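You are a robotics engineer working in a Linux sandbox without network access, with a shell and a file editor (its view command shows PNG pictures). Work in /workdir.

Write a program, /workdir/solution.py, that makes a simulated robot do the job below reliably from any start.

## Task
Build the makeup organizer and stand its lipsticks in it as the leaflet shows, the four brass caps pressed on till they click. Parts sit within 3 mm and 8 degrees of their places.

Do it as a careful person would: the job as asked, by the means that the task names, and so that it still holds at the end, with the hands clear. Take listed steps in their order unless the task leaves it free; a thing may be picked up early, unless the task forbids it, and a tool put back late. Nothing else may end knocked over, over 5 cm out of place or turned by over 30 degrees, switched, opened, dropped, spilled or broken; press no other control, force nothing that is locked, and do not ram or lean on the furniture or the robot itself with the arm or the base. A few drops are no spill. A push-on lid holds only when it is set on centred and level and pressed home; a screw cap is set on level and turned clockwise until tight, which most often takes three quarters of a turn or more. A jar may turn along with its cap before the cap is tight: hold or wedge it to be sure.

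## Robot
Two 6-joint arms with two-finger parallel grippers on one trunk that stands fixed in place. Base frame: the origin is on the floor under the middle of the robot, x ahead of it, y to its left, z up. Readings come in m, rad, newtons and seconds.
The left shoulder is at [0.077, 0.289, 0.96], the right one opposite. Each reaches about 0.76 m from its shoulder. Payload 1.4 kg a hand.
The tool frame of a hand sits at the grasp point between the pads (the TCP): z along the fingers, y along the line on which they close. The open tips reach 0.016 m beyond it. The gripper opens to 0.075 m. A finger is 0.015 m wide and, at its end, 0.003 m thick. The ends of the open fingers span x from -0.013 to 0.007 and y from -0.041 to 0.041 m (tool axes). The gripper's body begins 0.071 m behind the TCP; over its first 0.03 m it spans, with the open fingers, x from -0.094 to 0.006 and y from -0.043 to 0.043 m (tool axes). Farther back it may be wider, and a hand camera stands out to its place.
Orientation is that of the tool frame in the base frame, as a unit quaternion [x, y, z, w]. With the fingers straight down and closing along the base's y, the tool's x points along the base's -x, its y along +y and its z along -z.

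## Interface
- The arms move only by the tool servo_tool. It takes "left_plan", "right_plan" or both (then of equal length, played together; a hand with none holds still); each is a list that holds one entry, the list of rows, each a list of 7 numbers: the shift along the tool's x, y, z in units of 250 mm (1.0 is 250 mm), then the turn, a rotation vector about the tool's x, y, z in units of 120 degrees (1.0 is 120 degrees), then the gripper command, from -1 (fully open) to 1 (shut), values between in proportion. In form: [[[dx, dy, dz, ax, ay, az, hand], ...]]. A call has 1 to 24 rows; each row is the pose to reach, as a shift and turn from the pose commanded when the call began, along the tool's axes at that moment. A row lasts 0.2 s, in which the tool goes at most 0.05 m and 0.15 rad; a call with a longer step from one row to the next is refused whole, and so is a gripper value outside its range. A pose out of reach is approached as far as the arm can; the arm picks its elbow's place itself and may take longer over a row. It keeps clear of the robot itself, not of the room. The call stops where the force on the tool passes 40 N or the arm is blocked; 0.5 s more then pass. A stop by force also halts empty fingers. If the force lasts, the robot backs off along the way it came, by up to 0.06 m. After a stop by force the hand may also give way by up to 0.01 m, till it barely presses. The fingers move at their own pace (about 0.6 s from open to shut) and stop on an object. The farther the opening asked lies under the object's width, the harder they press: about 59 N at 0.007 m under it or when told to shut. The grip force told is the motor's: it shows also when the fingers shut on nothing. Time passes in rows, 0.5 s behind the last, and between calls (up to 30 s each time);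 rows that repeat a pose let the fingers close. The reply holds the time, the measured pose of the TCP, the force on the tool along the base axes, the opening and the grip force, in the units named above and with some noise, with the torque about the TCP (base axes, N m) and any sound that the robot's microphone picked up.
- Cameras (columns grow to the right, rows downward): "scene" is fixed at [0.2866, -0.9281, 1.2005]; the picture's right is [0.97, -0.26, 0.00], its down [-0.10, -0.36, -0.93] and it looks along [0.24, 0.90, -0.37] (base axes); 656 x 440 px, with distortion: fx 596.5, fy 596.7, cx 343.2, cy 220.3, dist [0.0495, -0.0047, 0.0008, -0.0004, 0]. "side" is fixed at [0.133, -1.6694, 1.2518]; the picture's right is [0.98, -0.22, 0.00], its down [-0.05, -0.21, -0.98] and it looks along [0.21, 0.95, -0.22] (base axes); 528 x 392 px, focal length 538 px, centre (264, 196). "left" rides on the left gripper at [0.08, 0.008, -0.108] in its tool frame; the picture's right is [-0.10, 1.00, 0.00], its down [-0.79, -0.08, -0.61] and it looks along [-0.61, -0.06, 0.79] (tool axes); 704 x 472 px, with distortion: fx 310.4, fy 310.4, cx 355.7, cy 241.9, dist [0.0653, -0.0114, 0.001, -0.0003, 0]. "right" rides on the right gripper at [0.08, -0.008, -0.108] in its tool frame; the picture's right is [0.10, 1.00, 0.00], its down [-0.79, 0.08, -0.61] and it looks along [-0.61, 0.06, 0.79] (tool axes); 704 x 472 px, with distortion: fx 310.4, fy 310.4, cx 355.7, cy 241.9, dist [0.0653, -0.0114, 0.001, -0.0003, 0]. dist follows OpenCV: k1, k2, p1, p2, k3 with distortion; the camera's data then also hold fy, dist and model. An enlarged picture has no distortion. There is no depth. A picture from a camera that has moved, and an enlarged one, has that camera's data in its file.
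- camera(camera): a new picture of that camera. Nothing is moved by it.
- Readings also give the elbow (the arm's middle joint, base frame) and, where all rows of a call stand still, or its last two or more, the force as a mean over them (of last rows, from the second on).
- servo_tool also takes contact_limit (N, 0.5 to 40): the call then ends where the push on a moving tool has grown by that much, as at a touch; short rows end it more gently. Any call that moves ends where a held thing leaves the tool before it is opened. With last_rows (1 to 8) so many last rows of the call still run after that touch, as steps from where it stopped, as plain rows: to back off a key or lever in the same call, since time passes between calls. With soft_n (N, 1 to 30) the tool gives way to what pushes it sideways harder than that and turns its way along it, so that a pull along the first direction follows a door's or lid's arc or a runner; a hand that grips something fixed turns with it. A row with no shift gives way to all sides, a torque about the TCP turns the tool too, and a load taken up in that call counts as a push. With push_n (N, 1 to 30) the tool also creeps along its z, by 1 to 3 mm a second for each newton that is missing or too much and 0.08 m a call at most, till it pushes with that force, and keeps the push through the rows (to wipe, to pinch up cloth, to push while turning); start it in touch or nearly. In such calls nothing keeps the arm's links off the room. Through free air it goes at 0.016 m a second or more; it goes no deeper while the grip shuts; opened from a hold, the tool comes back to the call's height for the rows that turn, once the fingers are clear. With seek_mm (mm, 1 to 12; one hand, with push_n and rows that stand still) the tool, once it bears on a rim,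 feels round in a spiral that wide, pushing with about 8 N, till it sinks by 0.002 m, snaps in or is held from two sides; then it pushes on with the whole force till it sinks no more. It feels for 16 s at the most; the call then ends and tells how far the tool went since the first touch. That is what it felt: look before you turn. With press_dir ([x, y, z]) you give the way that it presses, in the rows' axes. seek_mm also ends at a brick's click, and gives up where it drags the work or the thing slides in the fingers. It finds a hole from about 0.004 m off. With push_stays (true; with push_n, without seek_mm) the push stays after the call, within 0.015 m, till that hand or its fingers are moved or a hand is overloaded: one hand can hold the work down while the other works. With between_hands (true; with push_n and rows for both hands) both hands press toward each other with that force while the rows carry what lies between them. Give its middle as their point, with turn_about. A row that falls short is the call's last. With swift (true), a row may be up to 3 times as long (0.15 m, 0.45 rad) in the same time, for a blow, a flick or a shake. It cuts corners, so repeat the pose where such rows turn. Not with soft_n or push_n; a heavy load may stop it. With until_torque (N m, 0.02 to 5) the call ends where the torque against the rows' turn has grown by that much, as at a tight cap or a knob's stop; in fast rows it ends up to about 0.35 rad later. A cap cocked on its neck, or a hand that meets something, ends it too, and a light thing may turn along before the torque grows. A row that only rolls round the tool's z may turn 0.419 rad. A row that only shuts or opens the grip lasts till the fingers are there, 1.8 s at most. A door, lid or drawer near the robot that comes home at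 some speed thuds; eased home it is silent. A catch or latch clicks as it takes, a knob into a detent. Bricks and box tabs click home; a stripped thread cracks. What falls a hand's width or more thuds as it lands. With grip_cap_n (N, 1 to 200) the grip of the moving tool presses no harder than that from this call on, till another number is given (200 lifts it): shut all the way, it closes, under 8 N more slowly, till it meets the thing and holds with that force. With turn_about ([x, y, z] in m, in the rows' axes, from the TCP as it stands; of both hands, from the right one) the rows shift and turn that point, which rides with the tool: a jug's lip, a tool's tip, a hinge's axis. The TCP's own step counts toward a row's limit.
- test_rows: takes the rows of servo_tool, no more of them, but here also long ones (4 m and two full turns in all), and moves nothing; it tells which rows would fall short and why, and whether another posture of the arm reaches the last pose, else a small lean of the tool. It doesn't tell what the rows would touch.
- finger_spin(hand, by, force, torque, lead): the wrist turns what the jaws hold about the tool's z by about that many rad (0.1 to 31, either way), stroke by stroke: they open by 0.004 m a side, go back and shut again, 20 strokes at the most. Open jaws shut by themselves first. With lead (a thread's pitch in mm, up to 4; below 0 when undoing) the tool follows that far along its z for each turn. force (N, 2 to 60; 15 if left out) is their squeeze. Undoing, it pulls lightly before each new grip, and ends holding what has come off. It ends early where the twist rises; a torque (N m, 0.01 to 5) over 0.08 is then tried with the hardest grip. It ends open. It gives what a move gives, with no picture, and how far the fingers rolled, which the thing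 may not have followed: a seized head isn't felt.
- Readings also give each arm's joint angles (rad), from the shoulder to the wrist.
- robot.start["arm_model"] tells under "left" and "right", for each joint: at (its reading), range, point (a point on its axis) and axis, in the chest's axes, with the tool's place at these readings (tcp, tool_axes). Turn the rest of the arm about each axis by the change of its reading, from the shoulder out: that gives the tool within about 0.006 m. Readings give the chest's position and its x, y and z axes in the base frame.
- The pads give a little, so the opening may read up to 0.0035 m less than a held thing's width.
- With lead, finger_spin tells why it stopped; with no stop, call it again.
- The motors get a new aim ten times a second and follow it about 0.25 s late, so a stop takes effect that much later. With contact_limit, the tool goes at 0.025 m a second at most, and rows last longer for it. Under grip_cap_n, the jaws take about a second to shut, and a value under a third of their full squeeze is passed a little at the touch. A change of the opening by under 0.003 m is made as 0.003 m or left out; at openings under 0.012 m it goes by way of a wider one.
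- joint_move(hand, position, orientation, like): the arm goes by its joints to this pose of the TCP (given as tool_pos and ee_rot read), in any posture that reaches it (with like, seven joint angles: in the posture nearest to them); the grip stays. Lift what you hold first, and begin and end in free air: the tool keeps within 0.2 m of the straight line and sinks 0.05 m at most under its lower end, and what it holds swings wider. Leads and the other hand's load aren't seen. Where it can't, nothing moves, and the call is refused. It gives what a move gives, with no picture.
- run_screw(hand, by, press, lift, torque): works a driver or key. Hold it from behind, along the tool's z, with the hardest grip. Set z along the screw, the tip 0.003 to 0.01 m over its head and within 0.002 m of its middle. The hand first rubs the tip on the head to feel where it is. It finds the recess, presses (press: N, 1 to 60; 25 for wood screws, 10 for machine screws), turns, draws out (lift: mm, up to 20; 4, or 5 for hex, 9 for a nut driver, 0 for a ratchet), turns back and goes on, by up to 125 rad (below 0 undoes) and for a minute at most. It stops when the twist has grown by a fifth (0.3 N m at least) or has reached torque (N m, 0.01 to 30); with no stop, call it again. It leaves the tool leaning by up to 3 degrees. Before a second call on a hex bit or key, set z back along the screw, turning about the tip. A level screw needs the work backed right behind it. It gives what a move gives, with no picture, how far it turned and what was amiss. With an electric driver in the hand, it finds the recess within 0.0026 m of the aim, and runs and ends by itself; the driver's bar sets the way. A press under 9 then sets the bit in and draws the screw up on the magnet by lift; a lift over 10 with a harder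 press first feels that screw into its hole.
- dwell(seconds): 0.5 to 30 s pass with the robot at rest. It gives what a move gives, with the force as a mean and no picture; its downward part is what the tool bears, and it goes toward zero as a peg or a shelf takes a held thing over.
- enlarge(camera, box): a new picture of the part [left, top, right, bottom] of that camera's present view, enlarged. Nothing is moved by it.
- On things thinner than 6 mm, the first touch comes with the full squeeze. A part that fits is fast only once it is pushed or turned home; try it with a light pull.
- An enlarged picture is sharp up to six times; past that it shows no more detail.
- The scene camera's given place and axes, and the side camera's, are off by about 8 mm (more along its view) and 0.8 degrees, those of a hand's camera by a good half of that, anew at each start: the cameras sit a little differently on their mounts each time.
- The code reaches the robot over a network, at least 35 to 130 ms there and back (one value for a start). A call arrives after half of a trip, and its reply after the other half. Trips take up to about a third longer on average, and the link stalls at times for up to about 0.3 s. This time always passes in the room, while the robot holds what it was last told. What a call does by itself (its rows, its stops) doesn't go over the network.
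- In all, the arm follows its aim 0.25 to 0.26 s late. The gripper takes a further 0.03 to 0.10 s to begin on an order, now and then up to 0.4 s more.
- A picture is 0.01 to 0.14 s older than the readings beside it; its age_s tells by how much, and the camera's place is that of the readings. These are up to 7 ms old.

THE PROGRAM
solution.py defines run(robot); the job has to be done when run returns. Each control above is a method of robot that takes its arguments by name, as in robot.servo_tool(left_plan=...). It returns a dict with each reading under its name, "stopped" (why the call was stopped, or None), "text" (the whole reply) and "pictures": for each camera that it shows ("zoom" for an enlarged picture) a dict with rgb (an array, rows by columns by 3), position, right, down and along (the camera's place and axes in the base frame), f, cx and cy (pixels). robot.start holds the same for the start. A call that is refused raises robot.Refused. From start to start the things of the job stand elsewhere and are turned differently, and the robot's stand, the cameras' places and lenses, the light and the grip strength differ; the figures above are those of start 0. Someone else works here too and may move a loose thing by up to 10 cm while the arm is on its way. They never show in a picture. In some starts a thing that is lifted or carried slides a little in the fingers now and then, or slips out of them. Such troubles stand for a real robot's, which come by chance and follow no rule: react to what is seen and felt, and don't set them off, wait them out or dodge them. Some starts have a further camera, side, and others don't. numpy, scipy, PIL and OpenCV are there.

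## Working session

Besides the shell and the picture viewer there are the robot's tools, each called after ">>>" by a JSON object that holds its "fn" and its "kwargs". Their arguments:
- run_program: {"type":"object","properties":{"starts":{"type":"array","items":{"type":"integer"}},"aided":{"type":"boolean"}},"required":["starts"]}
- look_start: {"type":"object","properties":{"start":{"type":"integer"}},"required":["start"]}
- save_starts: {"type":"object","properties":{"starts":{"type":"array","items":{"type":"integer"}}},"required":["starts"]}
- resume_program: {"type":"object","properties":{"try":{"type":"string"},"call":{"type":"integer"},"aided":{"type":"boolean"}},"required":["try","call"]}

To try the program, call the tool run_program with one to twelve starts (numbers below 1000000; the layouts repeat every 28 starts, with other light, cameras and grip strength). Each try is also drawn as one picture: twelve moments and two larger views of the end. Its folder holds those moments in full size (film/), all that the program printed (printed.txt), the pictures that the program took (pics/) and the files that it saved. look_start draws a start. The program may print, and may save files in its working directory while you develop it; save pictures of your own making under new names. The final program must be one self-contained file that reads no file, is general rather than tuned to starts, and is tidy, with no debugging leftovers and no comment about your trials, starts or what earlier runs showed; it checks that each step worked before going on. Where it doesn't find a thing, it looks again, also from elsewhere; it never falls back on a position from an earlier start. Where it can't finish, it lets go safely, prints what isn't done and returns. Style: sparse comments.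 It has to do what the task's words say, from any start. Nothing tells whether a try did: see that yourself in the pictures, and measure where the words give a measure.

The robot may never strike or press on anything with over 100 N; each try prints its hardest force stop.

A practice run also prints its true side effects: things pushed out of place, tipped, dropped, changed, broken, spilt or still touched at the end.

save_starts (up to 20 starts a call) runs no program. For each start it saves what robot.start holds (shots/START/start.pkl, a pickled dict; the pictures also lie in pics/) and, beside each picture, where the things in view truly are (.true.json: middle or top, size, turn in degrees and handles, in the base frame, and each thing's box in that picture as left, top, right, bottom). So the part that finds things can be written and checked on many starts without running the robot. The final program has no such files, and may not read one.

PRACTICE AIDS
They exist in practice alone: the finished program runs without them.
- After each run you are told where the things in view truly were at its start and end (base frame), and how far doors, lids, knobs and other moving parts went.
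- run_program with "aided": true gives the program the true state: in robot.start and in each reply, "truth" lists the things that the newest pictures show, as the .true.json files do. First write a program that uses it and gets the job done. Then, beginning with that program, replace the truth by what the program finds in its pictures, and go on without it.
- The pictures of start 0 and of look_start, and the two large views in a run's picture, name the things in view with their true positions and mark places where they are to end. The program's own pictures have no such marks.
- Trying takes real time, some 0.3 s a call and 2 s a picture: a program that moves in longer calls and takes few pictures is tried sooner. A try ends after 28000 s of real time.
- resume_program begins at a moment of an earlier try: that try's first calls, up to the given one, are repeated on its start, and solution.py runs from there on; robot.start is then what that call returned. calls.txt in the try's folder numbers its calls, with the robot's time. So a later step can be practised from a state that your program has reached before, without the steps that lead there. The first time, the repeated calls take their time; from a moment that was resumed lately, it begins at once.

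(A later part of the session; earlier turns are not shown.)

View /workdir/runs/038_start308/film.png

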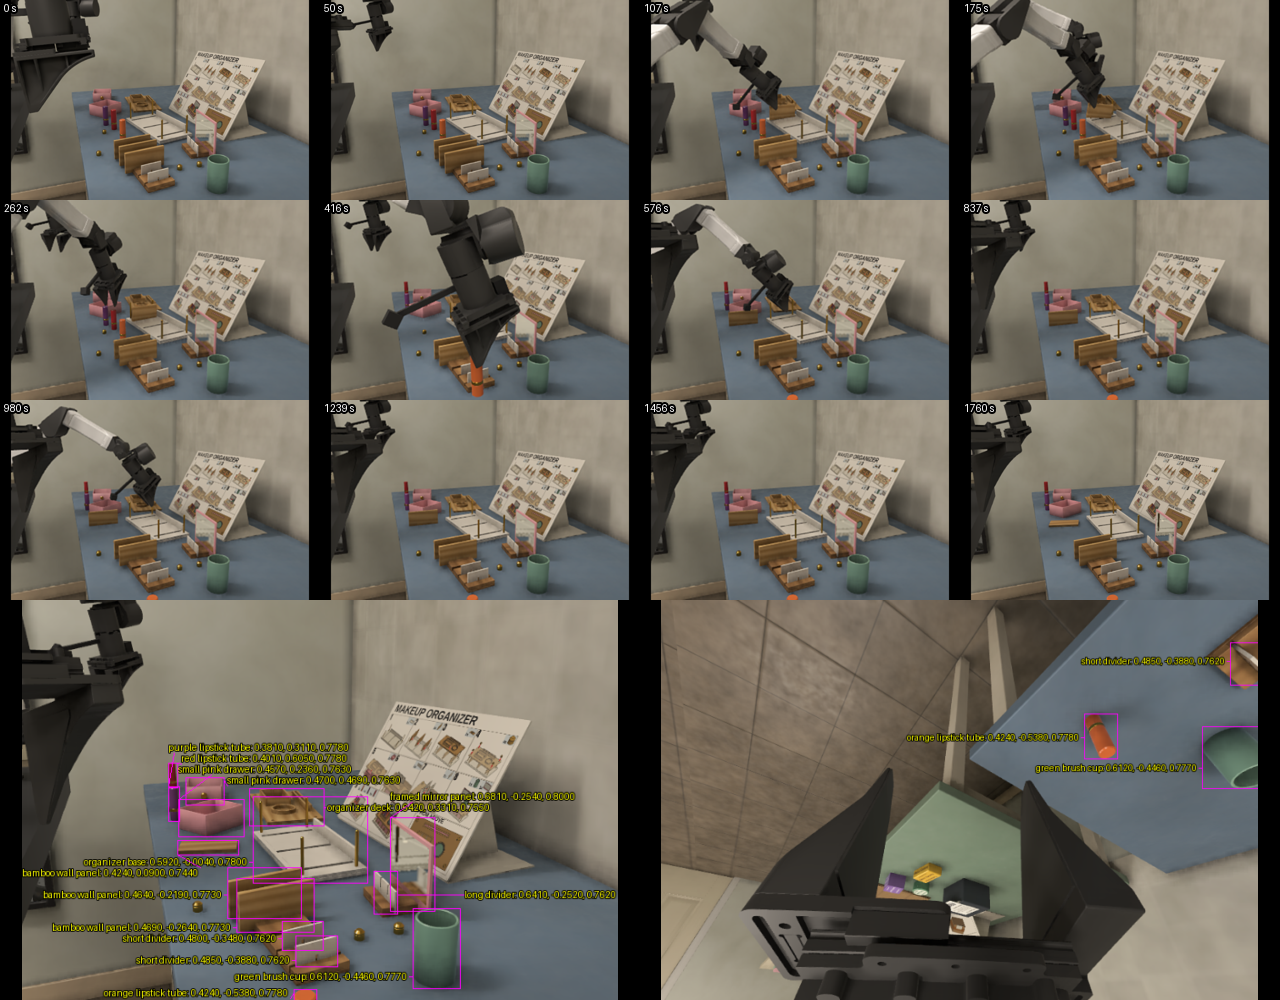

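View /workdir/runs/038_start311/film.png

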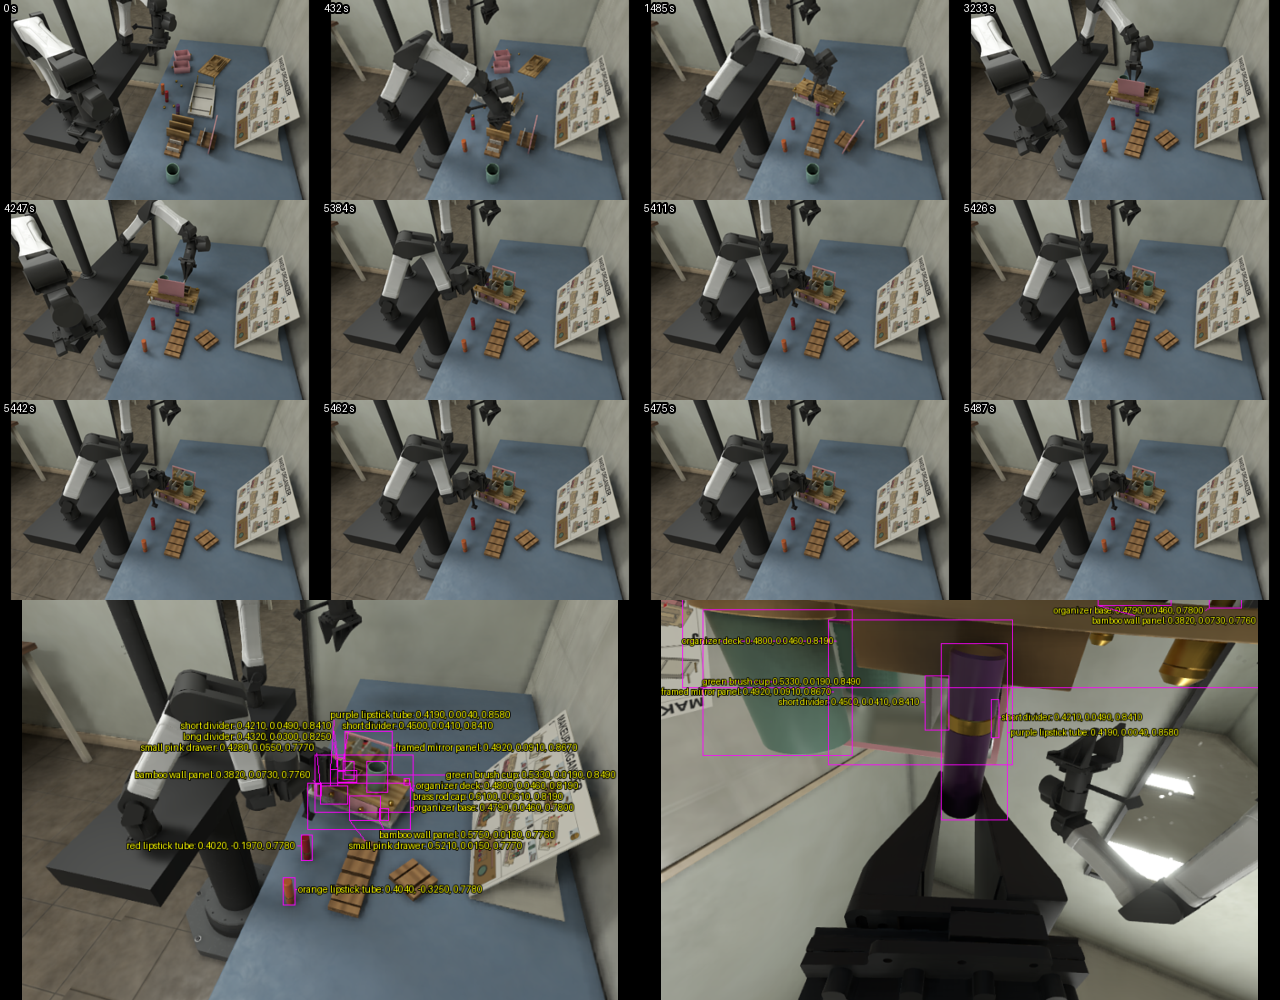

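```bash
cd /workdir; wc -l dev/src/*.py; cat dev/src/g_work.py
```

```text
   114 dev/src/a_geometry.py
   237 dev/src/b_shapes.py
   303 dev/src/c_vision.py
   256 dev/src/d_arm.py
   343 dev/src/e_scene.py
   660 dev/src/f_plan.py
   121 dev/src/fz_fit.py
   673 dev/src/g_work.py
  2707 total


# ---------------------------------------------------------------- the work

SURVEY = [(.33, .14, .98, -10, 0), (.5, .14, .98, -15, 18), (.5, .46, .98, 15, 18), (.33, .46, .98, 10, 0)]
SECOND_LOOKS = [(.58, .3, .99, 0, 35), (.52, .02, 1., -35, 33), (.5, .56, .98, 35, 25), (.42, .3, .94, 0, 5),
                (.38, .02, .96, -45, 10), (.6, .16, 1.02, -5, 42), (.3, .6, .97, 45, 5), (.27, .3, .95, 0, 0)]
TILES = np.array([[(x + u, y + v, TABLE) for u in (-.14, .14) for v in (-.14, .14)] for x in (.44, .7) for y in np.arange(-.52, .6, .26)])
HOMES = [(.06 + .29 * np.cos(a * DEG), .3 + .29 * np.sin(a * DEG), 1.01, a, 12) for a in (40, 60, 80, 100)]
STIRRED = {WALL: (0, 0, 0, 0, 1, 0), SHORT: (0, 0, 0, 0, 0, 2), **dict.fromkeys(LIPSTICKS, (1, 1, 0, 0, 0, 0))}
IN_HAND, PLATE_IN_HAND = np.array([[1, .15, 1, .5, 2, .5], [.7, .1, .7, .15, 1.2, .15]])
NUDGES = 20
DRAWER_PLAY = (.5, 8, .1, .1, .1, .6)
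FRONT, ABOVE, ASLANT = np.array([[0, -.6, .8], [0, -.2, .98], [.4, -.45, .8]])


def station(arm, x, y, z, yaw, tilt):
    return tool_pose([x, y * arm.side, z], yaw * arm.side, tilt)


class Builder(Planner):
    def __init__(self, robot):
        super().__init__(robot)
        self.clicked, self.drags = set(), Counter()
        self.move, self.tries, self.sought = None, Counter(), set()
        self.inspected, self.given_up, self.doubted = False, set(), None
        self.homes = [self.choose_home(arm) for arm in self.arms]

    def choose_home(self, arm):
        """The resting pose in which the arm hides least of the table from the scene camera."""
        X = np.stack(np.meshgrid(np.linspace(.38, .6, 8), np.linspace(-.25, .3, 16), TABLE + .08), -1).reshape(-1, 3)
        homes, eye = [station(arm, *home) for home in HOMES], self.fixed[0].pose()[:3, 3]
        return min(homes, key=lambda T: hidden(eye, X, [(None, *s, .01) for s in hand(T, OPEN)], arm.balls(arm.solve(T)[0])).sum())

    def go(self, arm, T):
        q, room = arm.solve(T)
        if room < -.09:
            raise Trouble(f'out of the {arm.name} arm\'s reach')
        if arm.lost:
            arm.take_command()
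        arm.glide(self.route(arm, q.clip(LOW + .02, HIGH - .02)), .7 if arm.held else 1)

    def retire(self, *arms):
        for arm in arms:
            home = self.homes[self.arms.index(arm)]
            if not arm.held and np.linalg.norm(arm.tool.pose()[:3, 3] - home[:3, 3]) > .05:
                self.go(arm, home)

    def other(self, arm):
        return self.arms[arm is self.arms[0]]

    def missing(self):
        return [b for b in self.bodies if b.parent is None and (not b.known or b.credit < 2) and b is not self.leaflet]

    def search(self, stations, enough=True):
        """Looks over the table from one place after another, till each thing has been seen twice."""
        for arm in self.arms:
            for place in stations:
                if enough and not self.missing():
                    return
                self.retire(self.other(arm))
                arm.opening = OPEN * (arm.aligned < 2)
                try:
                    self.go(arm, station(arm, *place))
                except Trouble as trouble:
                    log('   ', trouble)
                    continue
                self.scan(arm.camera)

    def comb(self):
        """Searches enlarged pictures of the scene camera, then each patch of the table that has not shown as bare."""
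        for tile in TILES:
            if not all(b.known for b in self.missing()):
                self.retire(*self.arms)
                self.scan(self.fixed[0], tile)
        for k in range(10):
            if not self.missing():
                return
            body = max(self.missing(), key=lambda b: b.known)
            blind = (self.free_ground(body)[1] > 0) & (self.swept == 0) & (GRID[..., 0] < .85)
            chart = cv2.GaussianBlur(cv2.erode(blind.astype(np.float32), np.ones((2, 2))), (0, 0), 1.5)
            point = body.pose()[:3, 3] if body.known and k % 2 == 0 else GRID.reshape(-1, 3)[chart.argmax()]
            self.swept |= length(GRID - point) < .04
            for arm, T in itertools.islice(self.viewpoints(body, point + EZ * .005), 2):
                if self.missing() and self.visit(arm, T):
                    self.scan(arm.camera)
            log('   combed', point, [(b.name, b.known) for b in self.missing()])

    def hunt(self):
        self.swept[:] = 0
        self.search(SURVEY + SECOND_LOOKS)
        self.comb()

    def survey(self):
        self.search(SURVEY, False)
        self.retire(*self.arms)
        self.scan(self.fixed[0])
        for camera in self.fixed[1:]:
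            self.look(camera)
        self.find_leaflet()
        for k in range(0, len(SECOND_LOOKS), 2):
            log('missing', [(b.name, b.known) for b in self.missing()])
            self.search(SECOND_LOOKS[k:k + 2])
            for body in self.missing():
                if k and body.shape is CAP:
                    body.known = False
        self.rack_home = self.racks[1].pose()
        self.comb()

    def confirm(self, arm, body):
        """Makes sure that the body is in its place. One that is hidden passes if its rack shows, or after a search."""
        for _ in range(2):
            view, seen = self.look(arm.camera)
            if body in seen:
                return
        if not body.known or self.gone(view, body) or body.parent not in seen and body is not self.doubted:
            self.doubted = body
            raise Trouble(f'the {body.name} is not where it was')
        log('   blind', body.name)

    def follow(self, arm, body, points=None):
        """Checks that the part is still held, and sees how it lies in the fingers. Gives the view, if it shows that."""
        if not self.move.holding():
            raise Trouble(f'the {body.name} has slipped out')
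        view, seen = self.look(arm.camera, points)
        if body in seen:
            return view
        if points is not None:
            return self.follow(arm, body)

    def approach(self, arm, body, T, opening, rise):
        """Brings the open fingers to the pose T on the body."""
        self.retire(self.other(arm))
        arm.opening, planned = opening, body.pose() @ T
        self.go(arm, lifted(body.pose() @ T, rise))
        for _ in range(2):
            self.confirm(arm, body)
            change = twist(inv(planned) @ body.pose() @ T)
            if np.linalg.norm(change[:3]) > .012 or np.linalg.norm(change[3:]) > 7 * DEG and len(body.shape.boxes):
                raise Trouble(f'the {body.name} has moved')
            arm.line(lifted(body.pose() @ T, rise - .025), strict=False)
        arm.settle(lifted(body.pose() @ T, rise - .025), PAD, 2.5 * MM)
        arm.line(body.pose() @ T, pace=.2)
        return arm.settle(body.pose() @ T, PAD, 1.5 * MM)

    def pinch(self, move):
        arm, body, grips, rack, self.move = move.arm, move.body, move.grips, self.racks[1], move
        miss = self.approach(arm, body, move.T, move.opening, grips.rise[move.row])
        self.seen, self.doubted, reply = [], None, arm.grip(0, grips.squeeze)
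        log('took', body.name, 'miss %.1f gap %.1f' % (miss / MM, arm.gap / MM), reply[arm.name + '_grasp_force'])
        if body.parent is rack:
            held, skewed = body.pose() @ move.T @ inv(move.G), abs(heading(move.T @ inv(move.G))) / DEG
            rack.shift(inv(rack.pose()) @ level(held) @ inv(level(body.pose())) @ rack.pose())
            body.shift(inv(body.pose()) @ held)
            rack.blur(ON_TABLE * (1 + skewed / 6))
            body.blur([skewed / 8, 0, 0, 0, 0, 0])
        if not move.holding():
            arm.grip(move.opening)
            raise Trouble(f'the fingers missed the {body.name}')

    def take(self, move):
        arm, body, G = move.arm, move.body, move.G_put
        self.pinch(move)
        self.done.discard(body)
        body.shift(move.G @ inv(G))
        if body.parent in self.racks:
            move.origin = Seat(body.parent, level(body.local), 9.3, (8, 8, .5, 8, 8, 3), clear=24)
        else:
            move.origin = self.seats[body] if body.parent else Seat(None, body.local.copy(), clear=24)
        body.attach(arm.tool)
        slip = PLATE_IN_HAND if body.shape in PLATES else IN_HAND
        body.blur([.7, 3, .7, 3, slip[4] * .8, 3], G)
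        fixed = [1, 3, 5] if len(body.shape.boxes) else [1, 3]
        H = adjoint(inv(G)) @ body.relative(arm.tool)[1]
        self.belief.observe(H[fixed], -twist(body.local @ G)[fixed], ((slip + .4) * np.repeat([MM, DEG], 3))[fixed])
        arm.held, arm.weight, body.play = body, move.grips.weight, (6 * slip, G)
        log('   in hand', twist(body.local @ G) / np.repeat([MM, DEG], 3))
        up = body.pose()[:3, 2] * max(.03, move.origin.mouth + .012) if move.origin.parent else EZ * .03
        arm.line(pose(up) @ arm.tool.pose(), pace=.2, strict=False)
        body.blur(slip, G)
        self.follow(arm, body)
        log('   in hand', twist(body.local @ G) / np.repeat([MM, DEG], 3))

    def offset(self, body, seat):
        """Shift and turn of the body from its seat, in the seat's axes."""
        T = inv(seat.pose()) @ body.pose()
        return twist(inv(seat.axes) @ (T if len(body.shape.boxes) else T @ spin(-heading(T))) @ seat.axes)

    def cross_check(self, camera, body, points, first):
        """Refines the body's pose with a picture from another side; True if that agrees with the first view."""
        saved = self.belief.save()
        view, seen = self.look(camera, points)
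        if body in seen or self.refit(view, body, .36) and (not first or Fit(first, [body], self.blockers).run(.42)):
            log('   cross', camera.name, body in seen)
            return True
        self.belief.restore(saved)
        return False

    def second_view(self, body, points, first=None):
        """Cross-checks with the fixed cameras to which the points show."""
        def shown(camera):
            others, balls = self.blockers()
            inside = (abs(camera.plain.project(apply(inv(camera.pose()), points)) / camera.plain.c - 1) < .9).all(1)
            return (inside > hidden(camera.pose()[:3, 3], points, [o for o in others if o[0] is not body], balls)).mean()

        cameras = sorted(self.fixed, key=lambda c: -shown(c) - .2 * (c is self.fixed[0]))
        return any(self.cross_check(camera, body, points, first) for camera in cameras if shown(camera) > .2)

    def helper_view(self, arm, body, points, first):
        """Cross-checks with the other hand's camera, from the side of the fingers."""
        helper, sides = self.other(arm), unit(np.outer([1, -1], arm.tool.pose()[:3, 1]) + .8 * EZ)
        for _, T in itertools.islice(self.viewpoints(body, body.pose()[:3, 3] + EZ * 3 * MM, sides), 2):
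            if self.visit(helper, T) and self.cross_check(helper.camera, body, points, first):
                break
        self.retire(helper)

    def visit(self, arm, T):
        """Takes the open hand to a viewpoint, if there is a route."""
        self.retire(self.other(arm))
        arm.opening = OPEN
        try:
            self.go(arm, T)
        except Trouble as trouble:
            log('   ', trouble)
            return False
        return True

    def keep_in_sight(self, arm, body):
        """Makes sure that the base or the deck has not gone from its place."""
        for camera in (arm.camera, *self.fixed):
            if {body, body.parent} & set(self.seen):
                return
            view, seen = self.look(camera)
            if not {body, body.parent} & set(seen) and self.gone(view, body) and not self.refit(view, self.base, .36):
                raise Trouble(f'the {body.name} is not where it was')

    def line_up(self, fitting):
        """Brings the held part before its seat by sight."""
        arm, body, seat = fitting.arm, fitting.body, fitting.seat
        for k in range(3):
            miss = fitting.state() - fitting.aim
            if length(miss[:2]) > .045 or length(miss[3:]) > 25 * DEG:
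                raise Trouble(f'the {body.name} is not before its place')
            arm.line(fitting.tool(fitting.aim), pace=.2, strict=False)
            if seat.parent:
                body.blur(body.play[0] / (3 if fitting.attempt and not k else 15), body.play[1])
                low = body.shape.hull * [1, 1, .5]
                points = np.vstack([apply(body.pose(), low), apply(seat.poses()[-1], low * 1.2)])
                first = self.follow(arm, body, points)
                log('   watch', self.offset(body, seat) / np.repeat([MM, DEG], 3), 'sd', body.spread(seat.parent))
                sure = self.second_view(body, points, first)
                if not k and (fitting.attempt or not sure and body.shape in PLATES):
                    log('   fixed', self.offset(body, seat) / np.repeat([MM, DEG], 3), 'sd', body.spread(seat.parent))
                    self.helper_view(arm, body, points, first)
                log('   scene', self.offset(body, seat) / np.repeat([MM, DEG], 3), 'sd', body.spread(seat.parent))
            if length((fitting.state() - fitting.aim)[:2]) < (2.5 + 2 * k) * MM:
                break
        arm.settle(fitting.tool(fitting.aim), fitting.foot, .8 * MM, 3)

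    def insert(self, arm, body, seat):
        for attempt in range(4):
            fitting = Fitting(arm, body, seat, attempt)
            self.line_up(fitting)
            if fitting.run():
                return
            self.base.blur(ON_TABLE * 1.5)
        raise Trouble(f'the {body.name} did not go in')

    def press(self, arm, cap, seat):
        """Pushes the held cap down its rod, harder and harder, till it clicks."""
        for force in (4, 7, 10, 13, 16, 20, 24):
            if 'snap' in self.sounds or 'click' in self.sounds:
                return self.clicked.add(cap)
            try:
                arm.play([arm.solve(seat.pose() @ inv(cap.local))[0]] * (6 if arm.lost else 3), -EZ * force, cap.local[:3, 3], free=False)
            except Stopped as stop:
                log('   ', stop)
            log('   press', force, self.offset(cap, seat) / np.repeat([MM, DEG], 3), self.sounds)
        raise Trouble('the cap did not click')

    def let_go(self, move):
        """Opens the fingers as far as there is room, and leaves the part to come to rest in its seat."""
        arm, body, seat, grips = move.arm, move.body, move.seat, move.grips
        arm.relax()
        gaps = np.minimum(grips.release[move.row] + np.arange(4) * 3 * MM, OPEN)
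        tools = lifted(arm.tool.pose(), np.repeat([0, .01, .02], len(gaps)))
        room = distances(hand(tools, np.tile(gaps, 3)), self.obstacles(None, [body])[:-1], ROOM).reshape(-1, len(gaps)).min(0)
        arm.held, arm.weight = None, 0.
        body.attach(seat.parent)
< truncated lines 300-393 >
...view, seen = self.look(arm.camera)
                sightings.update(seen)
                for part in [b for b in parts if not sightings[b] and b.shape is not DRAWER and self.gone(view, b)]:
                    self.look_for(part)
                    sightings[part] = looks
                if all(sightings[b] >= looks for b in parts if b.shape in (DRAWER, SHORT, *LIPSTICKS)):
                    break
        for part in parts:
            if sightings[part]:
                self.check(part)
            log('   inspected', part.name, sightings[part], part in self.done, self.offset(part, self.seats[part]) / np.repeat([MM, DEG], 3), part.spread(part.parent))

    def inspect_drawers(self):
        drawers = [b for b in self.drawers if b in self.done - self.given_up]
        for drawer in drawers:
            drawer.blur(np.multiply(DRAWER_PLAY, [1, .5, 1, 1, 1, 1]))
            drawer.play = DRAWER_PLAY, I4
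        if drawers:
            self.inspect(drawers, KNOB[0], FRONT)

    def make_site(self, urgent=()):
        """One move toward having the base where the arms can work on it; False if none is needed."""
        bother = 2 + 3 * self.drags[self.base] - 6 * self.tries[frozenset(urgent)] * bool(urgent)
        move, path = self.plan_site(bother, urgent) or (None, self.base.pose()[None])
        self.tries[frozenset(urgent)] += not move
        if not move and len(self.family(self.base)) == 1:
            return False
        in_way = self.shut_in(path[-1]) + list(move.in_way if move else ())
        if in_way:
            ground = [apply(path, BASE.hull).reshape(-1, 3), apply(path[-1], WORKSPACE)]
            self.set_aside(in_way, self.base, ground + (move.ground() if move else []))
        elif move:
            self.drag(self.base, move, path, 4.5 + .8 * sum(GRIPS[b.shape].weight for b in self.family(self.base)[1:]))
            self.inspect_drawers()
        self.sited = not in_way and not move
        return not self.sited

    def shift_rack(self, wanted):
        """One move toward having the mirror's rack where the wanted thing can be taken; False if none helps."""
        rack = self.racks[1]
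        near = np.linalg.norm(wanted.pose()[:2, 3] - rack.pose()[:2, 3]) < .25
        if self.mirror.parent is not rack or not near or self.ease(wanted) < 6.5 + self.drags[rack]:
            return False
        move, path = self.plan_rack(wanted) or (None, None)
        if move and move.in_way:
            swept = apply(path @ inv(rack.pose()) @ self.mirror.pose(), MIRROR.hull * [1, 25, 1])
            self.set_aside(move.in_way, rack, [swept.reshape(-1, 3)] + move.ground())
        elif move:
            self.drag(rack, move, path, 1)
        return bool(move)

    def drag(self, thing, move, path, force):
        """Slides the base or a rack along the path, by itself or by a part that stands in it."""
        arm = move.arm
        self.pinch(move)
        tool, way = inv(thing.pose()) @ arm.tool.pose(), unit(path[-1, :3, 3] - path[-2, :3, 3])
        thing.attach(arm.tool)
        try:
            arm.line(*path[1:] @ tool, pace=.15, strict=False, push=(way - EZ / 3) * force, point=PAD, free=False)
            log('dragged', thing.name, twist(inv(path[-1]) @ thing.pose()) / np.repeat([MM, DEG], 3))
            if move.body is self.mirror:
                T = self.mirror.pose()
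                arm.line(level(T) @ AWAY @ inv(T) @ arm.tool.pose(), pace=.2, strict=False, free=False)
                self.mirror.put(thing, level(self.mirror.local) @ AWAY, IN_SLOT)
            arm.relax()
        finally:
            T = level(thing.pose())
            thing.put(None, lifted(T, path[0, 2, 3] - T[2, 3]), [6, 6, .4, .15, .15, 4])
            for part in self.family(thing)[1:]:
                part.blur(*part.play or [IN_SLOT])
            arm.grip(move.opening)
            arm.rise(move.grips.rise[move.row])
        self.reserved = {}
        self.drags[thing] += 1
        if not set(self.look(arm.camera)[1]) & {thing, self.deck if self.deck.parent is thing else None}:
            self.look_for(thing)
        self.look(self.fixed[0])
        log('now at', thing.pose()[:3, 3], heading(thing.pose()) / DEG)

    def check(self, body):
        """Counts a part as done while it is seen in its seat."""
        seat = self.seats[body]
        d, leeway = self.offset(body, seat), np.clip(.25 * (self.tries[body] - 1) + .5 * (body in self.done), 0, .5)
        aside = length(d[:2]) + abs(d[5]) * LEAD_IN.get(body.shape, [0])[0] / 2 + .3 * MM * (body.shape in LIPSTICKS)
        aside += abs(d[3]) * MIRROR.centre[2] * (body is self.mirror)
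        fits = aside < (2.3 + leeway) * MM and abs(d[2]) < (1.9 + leeway) * MM and abs(d[3:]).max() < (6 + 2 * leeway) * DEG
        if body.shape is DRAWER:
            fits = d[2] < min(.8 + .4 * self.tries[body, 'push'] + leeway, 2.4) * MM
        if body.known and body.parent is seat.parent and fits and (body.shape is not CAP or body in self.clicked):
            self.reserved = self.reserved if body in self.done else {}
            self.done.add(body)
            body.play = (np.multiply(STIRRED[body.shape], 3), I4) if body.shape in STIRRED else None
        elif body.shape in (*STIRRED, DRAWER) and body not in self.given_up and not (body.shape is WALL and self.deck in self.done):
            self.done.discard(body)

    def nudge_rack(self):
        """Pushes the mirror's empty rack a step back toward where it first stood."""
        rack = self.racks[1]
        nudge = self.plan_nudge()
        self.tries[rack] += 1 if nudge else NUDGES
        if not nudge:
            return
        arm, tools, after = nudge[0], *(inv(rack.pose()) @ T for T in nudge[1:])
        self.approach(arm, rack, tools[1], 0, .04)
        arm.line(*rack.pose() @ tools[2:], pace=.12, free=False, strict=False)
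        back = between(*rack.pose() @ tools[[3, 1]], [.3, .4])
        log('nudge', arm.name, twist(after)[[0, 1, 5]] / [MM, MM, DEG])
        before = rack.pose()
        rack.shift(after)
        rack.blur(ON_TABLE * 6)
        arm.line(back[0], lifted(back[1], .05), pace=.2, strict=False)
        self.look_for(rack)
        log('nudged', twist(inv(before) @ rack.pose())[[0, 1, 5]] / [MM, MM, DEG], self.astray(rack.pose()))

    def pairings(self, todo):
        """Parts and the like parts whose seats they could take, in the order in which to try them."""
        if len(todo) == 1:
            return [(todo[0], todo[0])]
        take = {b: np.array([self.assess(arm, b)[0].min(1) for arm in self.arms]) for b in todo}
        put = {b: np.array([self.assess(arm, b, self.seats[b])[0].min(1) for arm in self.arms]) for b in todo}
        loose = [b for b in todo if b not in self.family(self.base)]
        cost = {(a, b): min((take[a] + put[b]).min(), 30 if a.shape in PLATES else take[a].min() + put[b].min() + 5)
                for a in todo for b in todo if a is b or a.shape is b.shape and a in loose and b in loose}
        if todo[0].shape is WALL and loose:
            # Each wall narrows the way to the next seats, so the hardest goes first.
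            seats = min(itertools.permutations(loose), key=lambda seats: sum(cost[pair] for pair in zip(loose, seats)))
            cost.update({pair: -cost[pair] for pair in zip(loose, seats) if cost[pair] < 12})
        return sorted(cost, key=lambda pair: cost[pair] - 3 * (pair[0] is self.lipsticks[1]))

    def advance(self, todo):
        """One move toward the seats of the parts of a step."""
        if not self.sited and self.deck.parent is None and self.make_site():
            return
        for body in todo:
            if body.shape in HALF_TURNS and body.parent is None and body.sense < 25 and self.tries[body, 'ends'] < 3:
                return self.tell_ends(body)
            if body.shape is DRAWER and body.parent is self.base:
                if not self.push_in(body) and not self.make_site([body]):
                    raise Trouble('no way to push the drawer in')
                return
        pairs = self.pairings(todo)
        if self.shift_rack(pairs[0][0]):
            return
        for body, owner in pairs[:4]:
            self.seats[body], self.seats[owner] = self.seats[owner], self.seats[body]
            try:
                move = self.plan(body)
            except Trouble:
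                self.seats[body], self.seats[owner] = self.seats[owner], self.seats[body]
                continue
            return self.carry_out(move)
        hopeless = all(b.parent is None and self.takes(b, self.family(self.base)).min() == np.inf for b in todo)
        if hopeless or not self.make_site(todo):
            raise Trouble(f'no way to move the {todo[0].name}')

    def look_for(self, body):
        """Looks at the body's last place from several sides, and then all over the table."""
        gone = not body.known
        for arm, T in itertools.islice(self.viewpoints(body, apply(body.pose(), body.shape.centre * [1, 1, 1.6])), 3):
            if self.visit(arm, T):
                view, seen = self.look(arm.camera)
                gone = not body.known or self.gone(view, body)
                if body in seen or gone and body.parent is None and self.find(view, body):
                    return
        if body.parent and not gone:
            return
        self.lose(body)
        self.hunt()

    def tell_ends(self, body):
        """Looks at the body from both ends till it is plain which is which."""
        self.tries[body, 'ends'] += 1
        sides = unit(np.outer([1, -1], body.pose()[:3, 1 + (body.shape in LYING)]) + 1.5 * EZ)
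        for arm, T in itertools.islice(self.viewpoints(body, apply(body.pose(), body.shape.centre), sides), 3):
            if body.sense < 40 and self.visit(arm, T):
                self.look(arm.camera)

    def lose(self, body):
        body.attach(None)
        body.rests = [I4, LYING[body.shape]] if body.shape in LYING else [I4]
        self.done.discard(body)
        for b in self.family(body):
            b.known = False

    def unload(self, move):
        """Gets rid of a part that didn't arrive: into its seat after all, back where it was, or down on the spot."""
        arm, body, way = move.arm, move.body, move.seat.poses()
        move.returns += 1
        if np.linalg.norm(body.pose()[:3, 3] - way[-1, :3, 3]) < np.linalg.norm(way[0, :3, 3] - way[-1, :3, 3]):
            arm.line(*way[[len(way) - 3, 0]] @ inv(body.local), pace=.15, strict=False, free=False)
        for camera in (arm.camera, self.fixed[0]):
            self.scan(camera)
        if move.returns > 4:
            T = level(body.pose()) if body.pose()[2, 2] > .7 else body.pose()
            move.seat = Seat(None, lifted(T, TABLE - apply(T, body.shape.hull)[:, 2].min()))
            Fitting(arm, body, move.seat, 0).advance(2, MM, -3 * MM)
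            return self.let_go(move)
        if move.returns > 1 + (body.shape in PLATES) or not self.base.known:
            move.seat = move.origin
        self.put_down(move)

    def recover(self):
        """Frees the hand after a move that went wrong, and finds out where the part is."""
        move, arm, body = self.move, self.move.arm, self.move.body
        self.failed.append((arm, body, move.row))
        if arm.lost:
            arm.take_command()
        if arm.held and move.holding():
            self.unload(move)
        elif arm.held:
            arm.held, arm.weight = None, 0.
            self.lose(body)
            self.look_for(body)
        elif body not in self.seen:
            self.look_for(body)
        if body in self.seats:
            self.check(body)

    def todo(self):
        return next(filter(None, ([b for b in step if b not in self.done] for step in self.steps)), [])

    def next_move(self):
        """False once nothing is left to do."""
        lost, todo, rack = {b for b in self.bodies if not b.known and b.parent is None}, self.todo(), self.racks[1]
        self.waiting, self.future, self.ignored = [], [], []
        if self.rack_home is None:
            self.survey()
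        elif self.move:
            self.recover()
        elif lost - self.sought or any(not b.known for b in todo + [self.base]):
            self.sought = lost
            for body in lost:
                self.lose(body)
            self.hunt()
            if any(not b.known for b in self.todo() + [self.base]):
                raise NotFound('a part is not to be found')
        elif todo:
            self.sought, self.inspected = self.sought & lost, False
            self.advance(todo)
        elif rack.known and self.astray(rack.pose()) > .88 and self.tries[rack] < NUDGES:
            self.nudge_rack()
        elif not self.inspected:
            self.inspect_drawers()
            for lipstick in self.lipsticks:
                lipstick.blur(STIRRED[lipstick.shape])
            self.inspect([*self.lipsticks, *self.shorts, self.long, self.cup, self.mirror], EZ * .04, ABOVE, 2)
            self.inspected = True
        else:
            return False
        self.move = None
        return True

    def work(self):
        """Makes move after move, as long as they lead somewhere."""
        stalled = most = 0
        while stalled < 120:
            try:
                if not self.next_move():
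                    return
                checkpoint(self)
                stalled += 1
            except Exception as trouble:
                print('Trouble:', trouble)
                log('TROUBLE', trouble, '' if isinstance(trouble, Trouble) else __import__('traceback').format_exc())
                stalled, self.reserved = stalled + (12 if isinstance(trouble, NotFound) else 4), {}
            if len(self.done) > most:
                stalled, most = 0, len(self.done)
            if stalled > 28 and not self.move:
                # The rest goes on without a part that is lost, that can't be moved or that stands in its seat badly.
                spare = [b for b in self.todo() if b.shape not in (WALL, DECK)]
                left = {b for b in spare if b.parent is self.seats[b].parent or not b.known} or set(spare[:stalled > 80])
                if left:
                    log('GIVE UP', [b.name for b in left])
                    self.given_up |= left
                    self.done |= left
                    stalled = 0

    def finish(self):
        """Sets down whatever is still held, clears the hands and tells what isn't done."""
        for arm in self.arms:
            try:
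                if arm.held:
                    self.move.returns = 9
                    self.recover()
                self.retire(arm)
            except Exception as trouble:
                print('Trouble:', trouble)
        left = [b.name for b in self.seats if b not in self.done - self.given_up]
        print('Not done: ' + ', '.join(left) if left else 'The organizer is built.')
        if self.rack_home is not None and self.astray(self.racks[1].pose()) > 1:
            print("Not done: the mirror's rack is not back in its place.")
```

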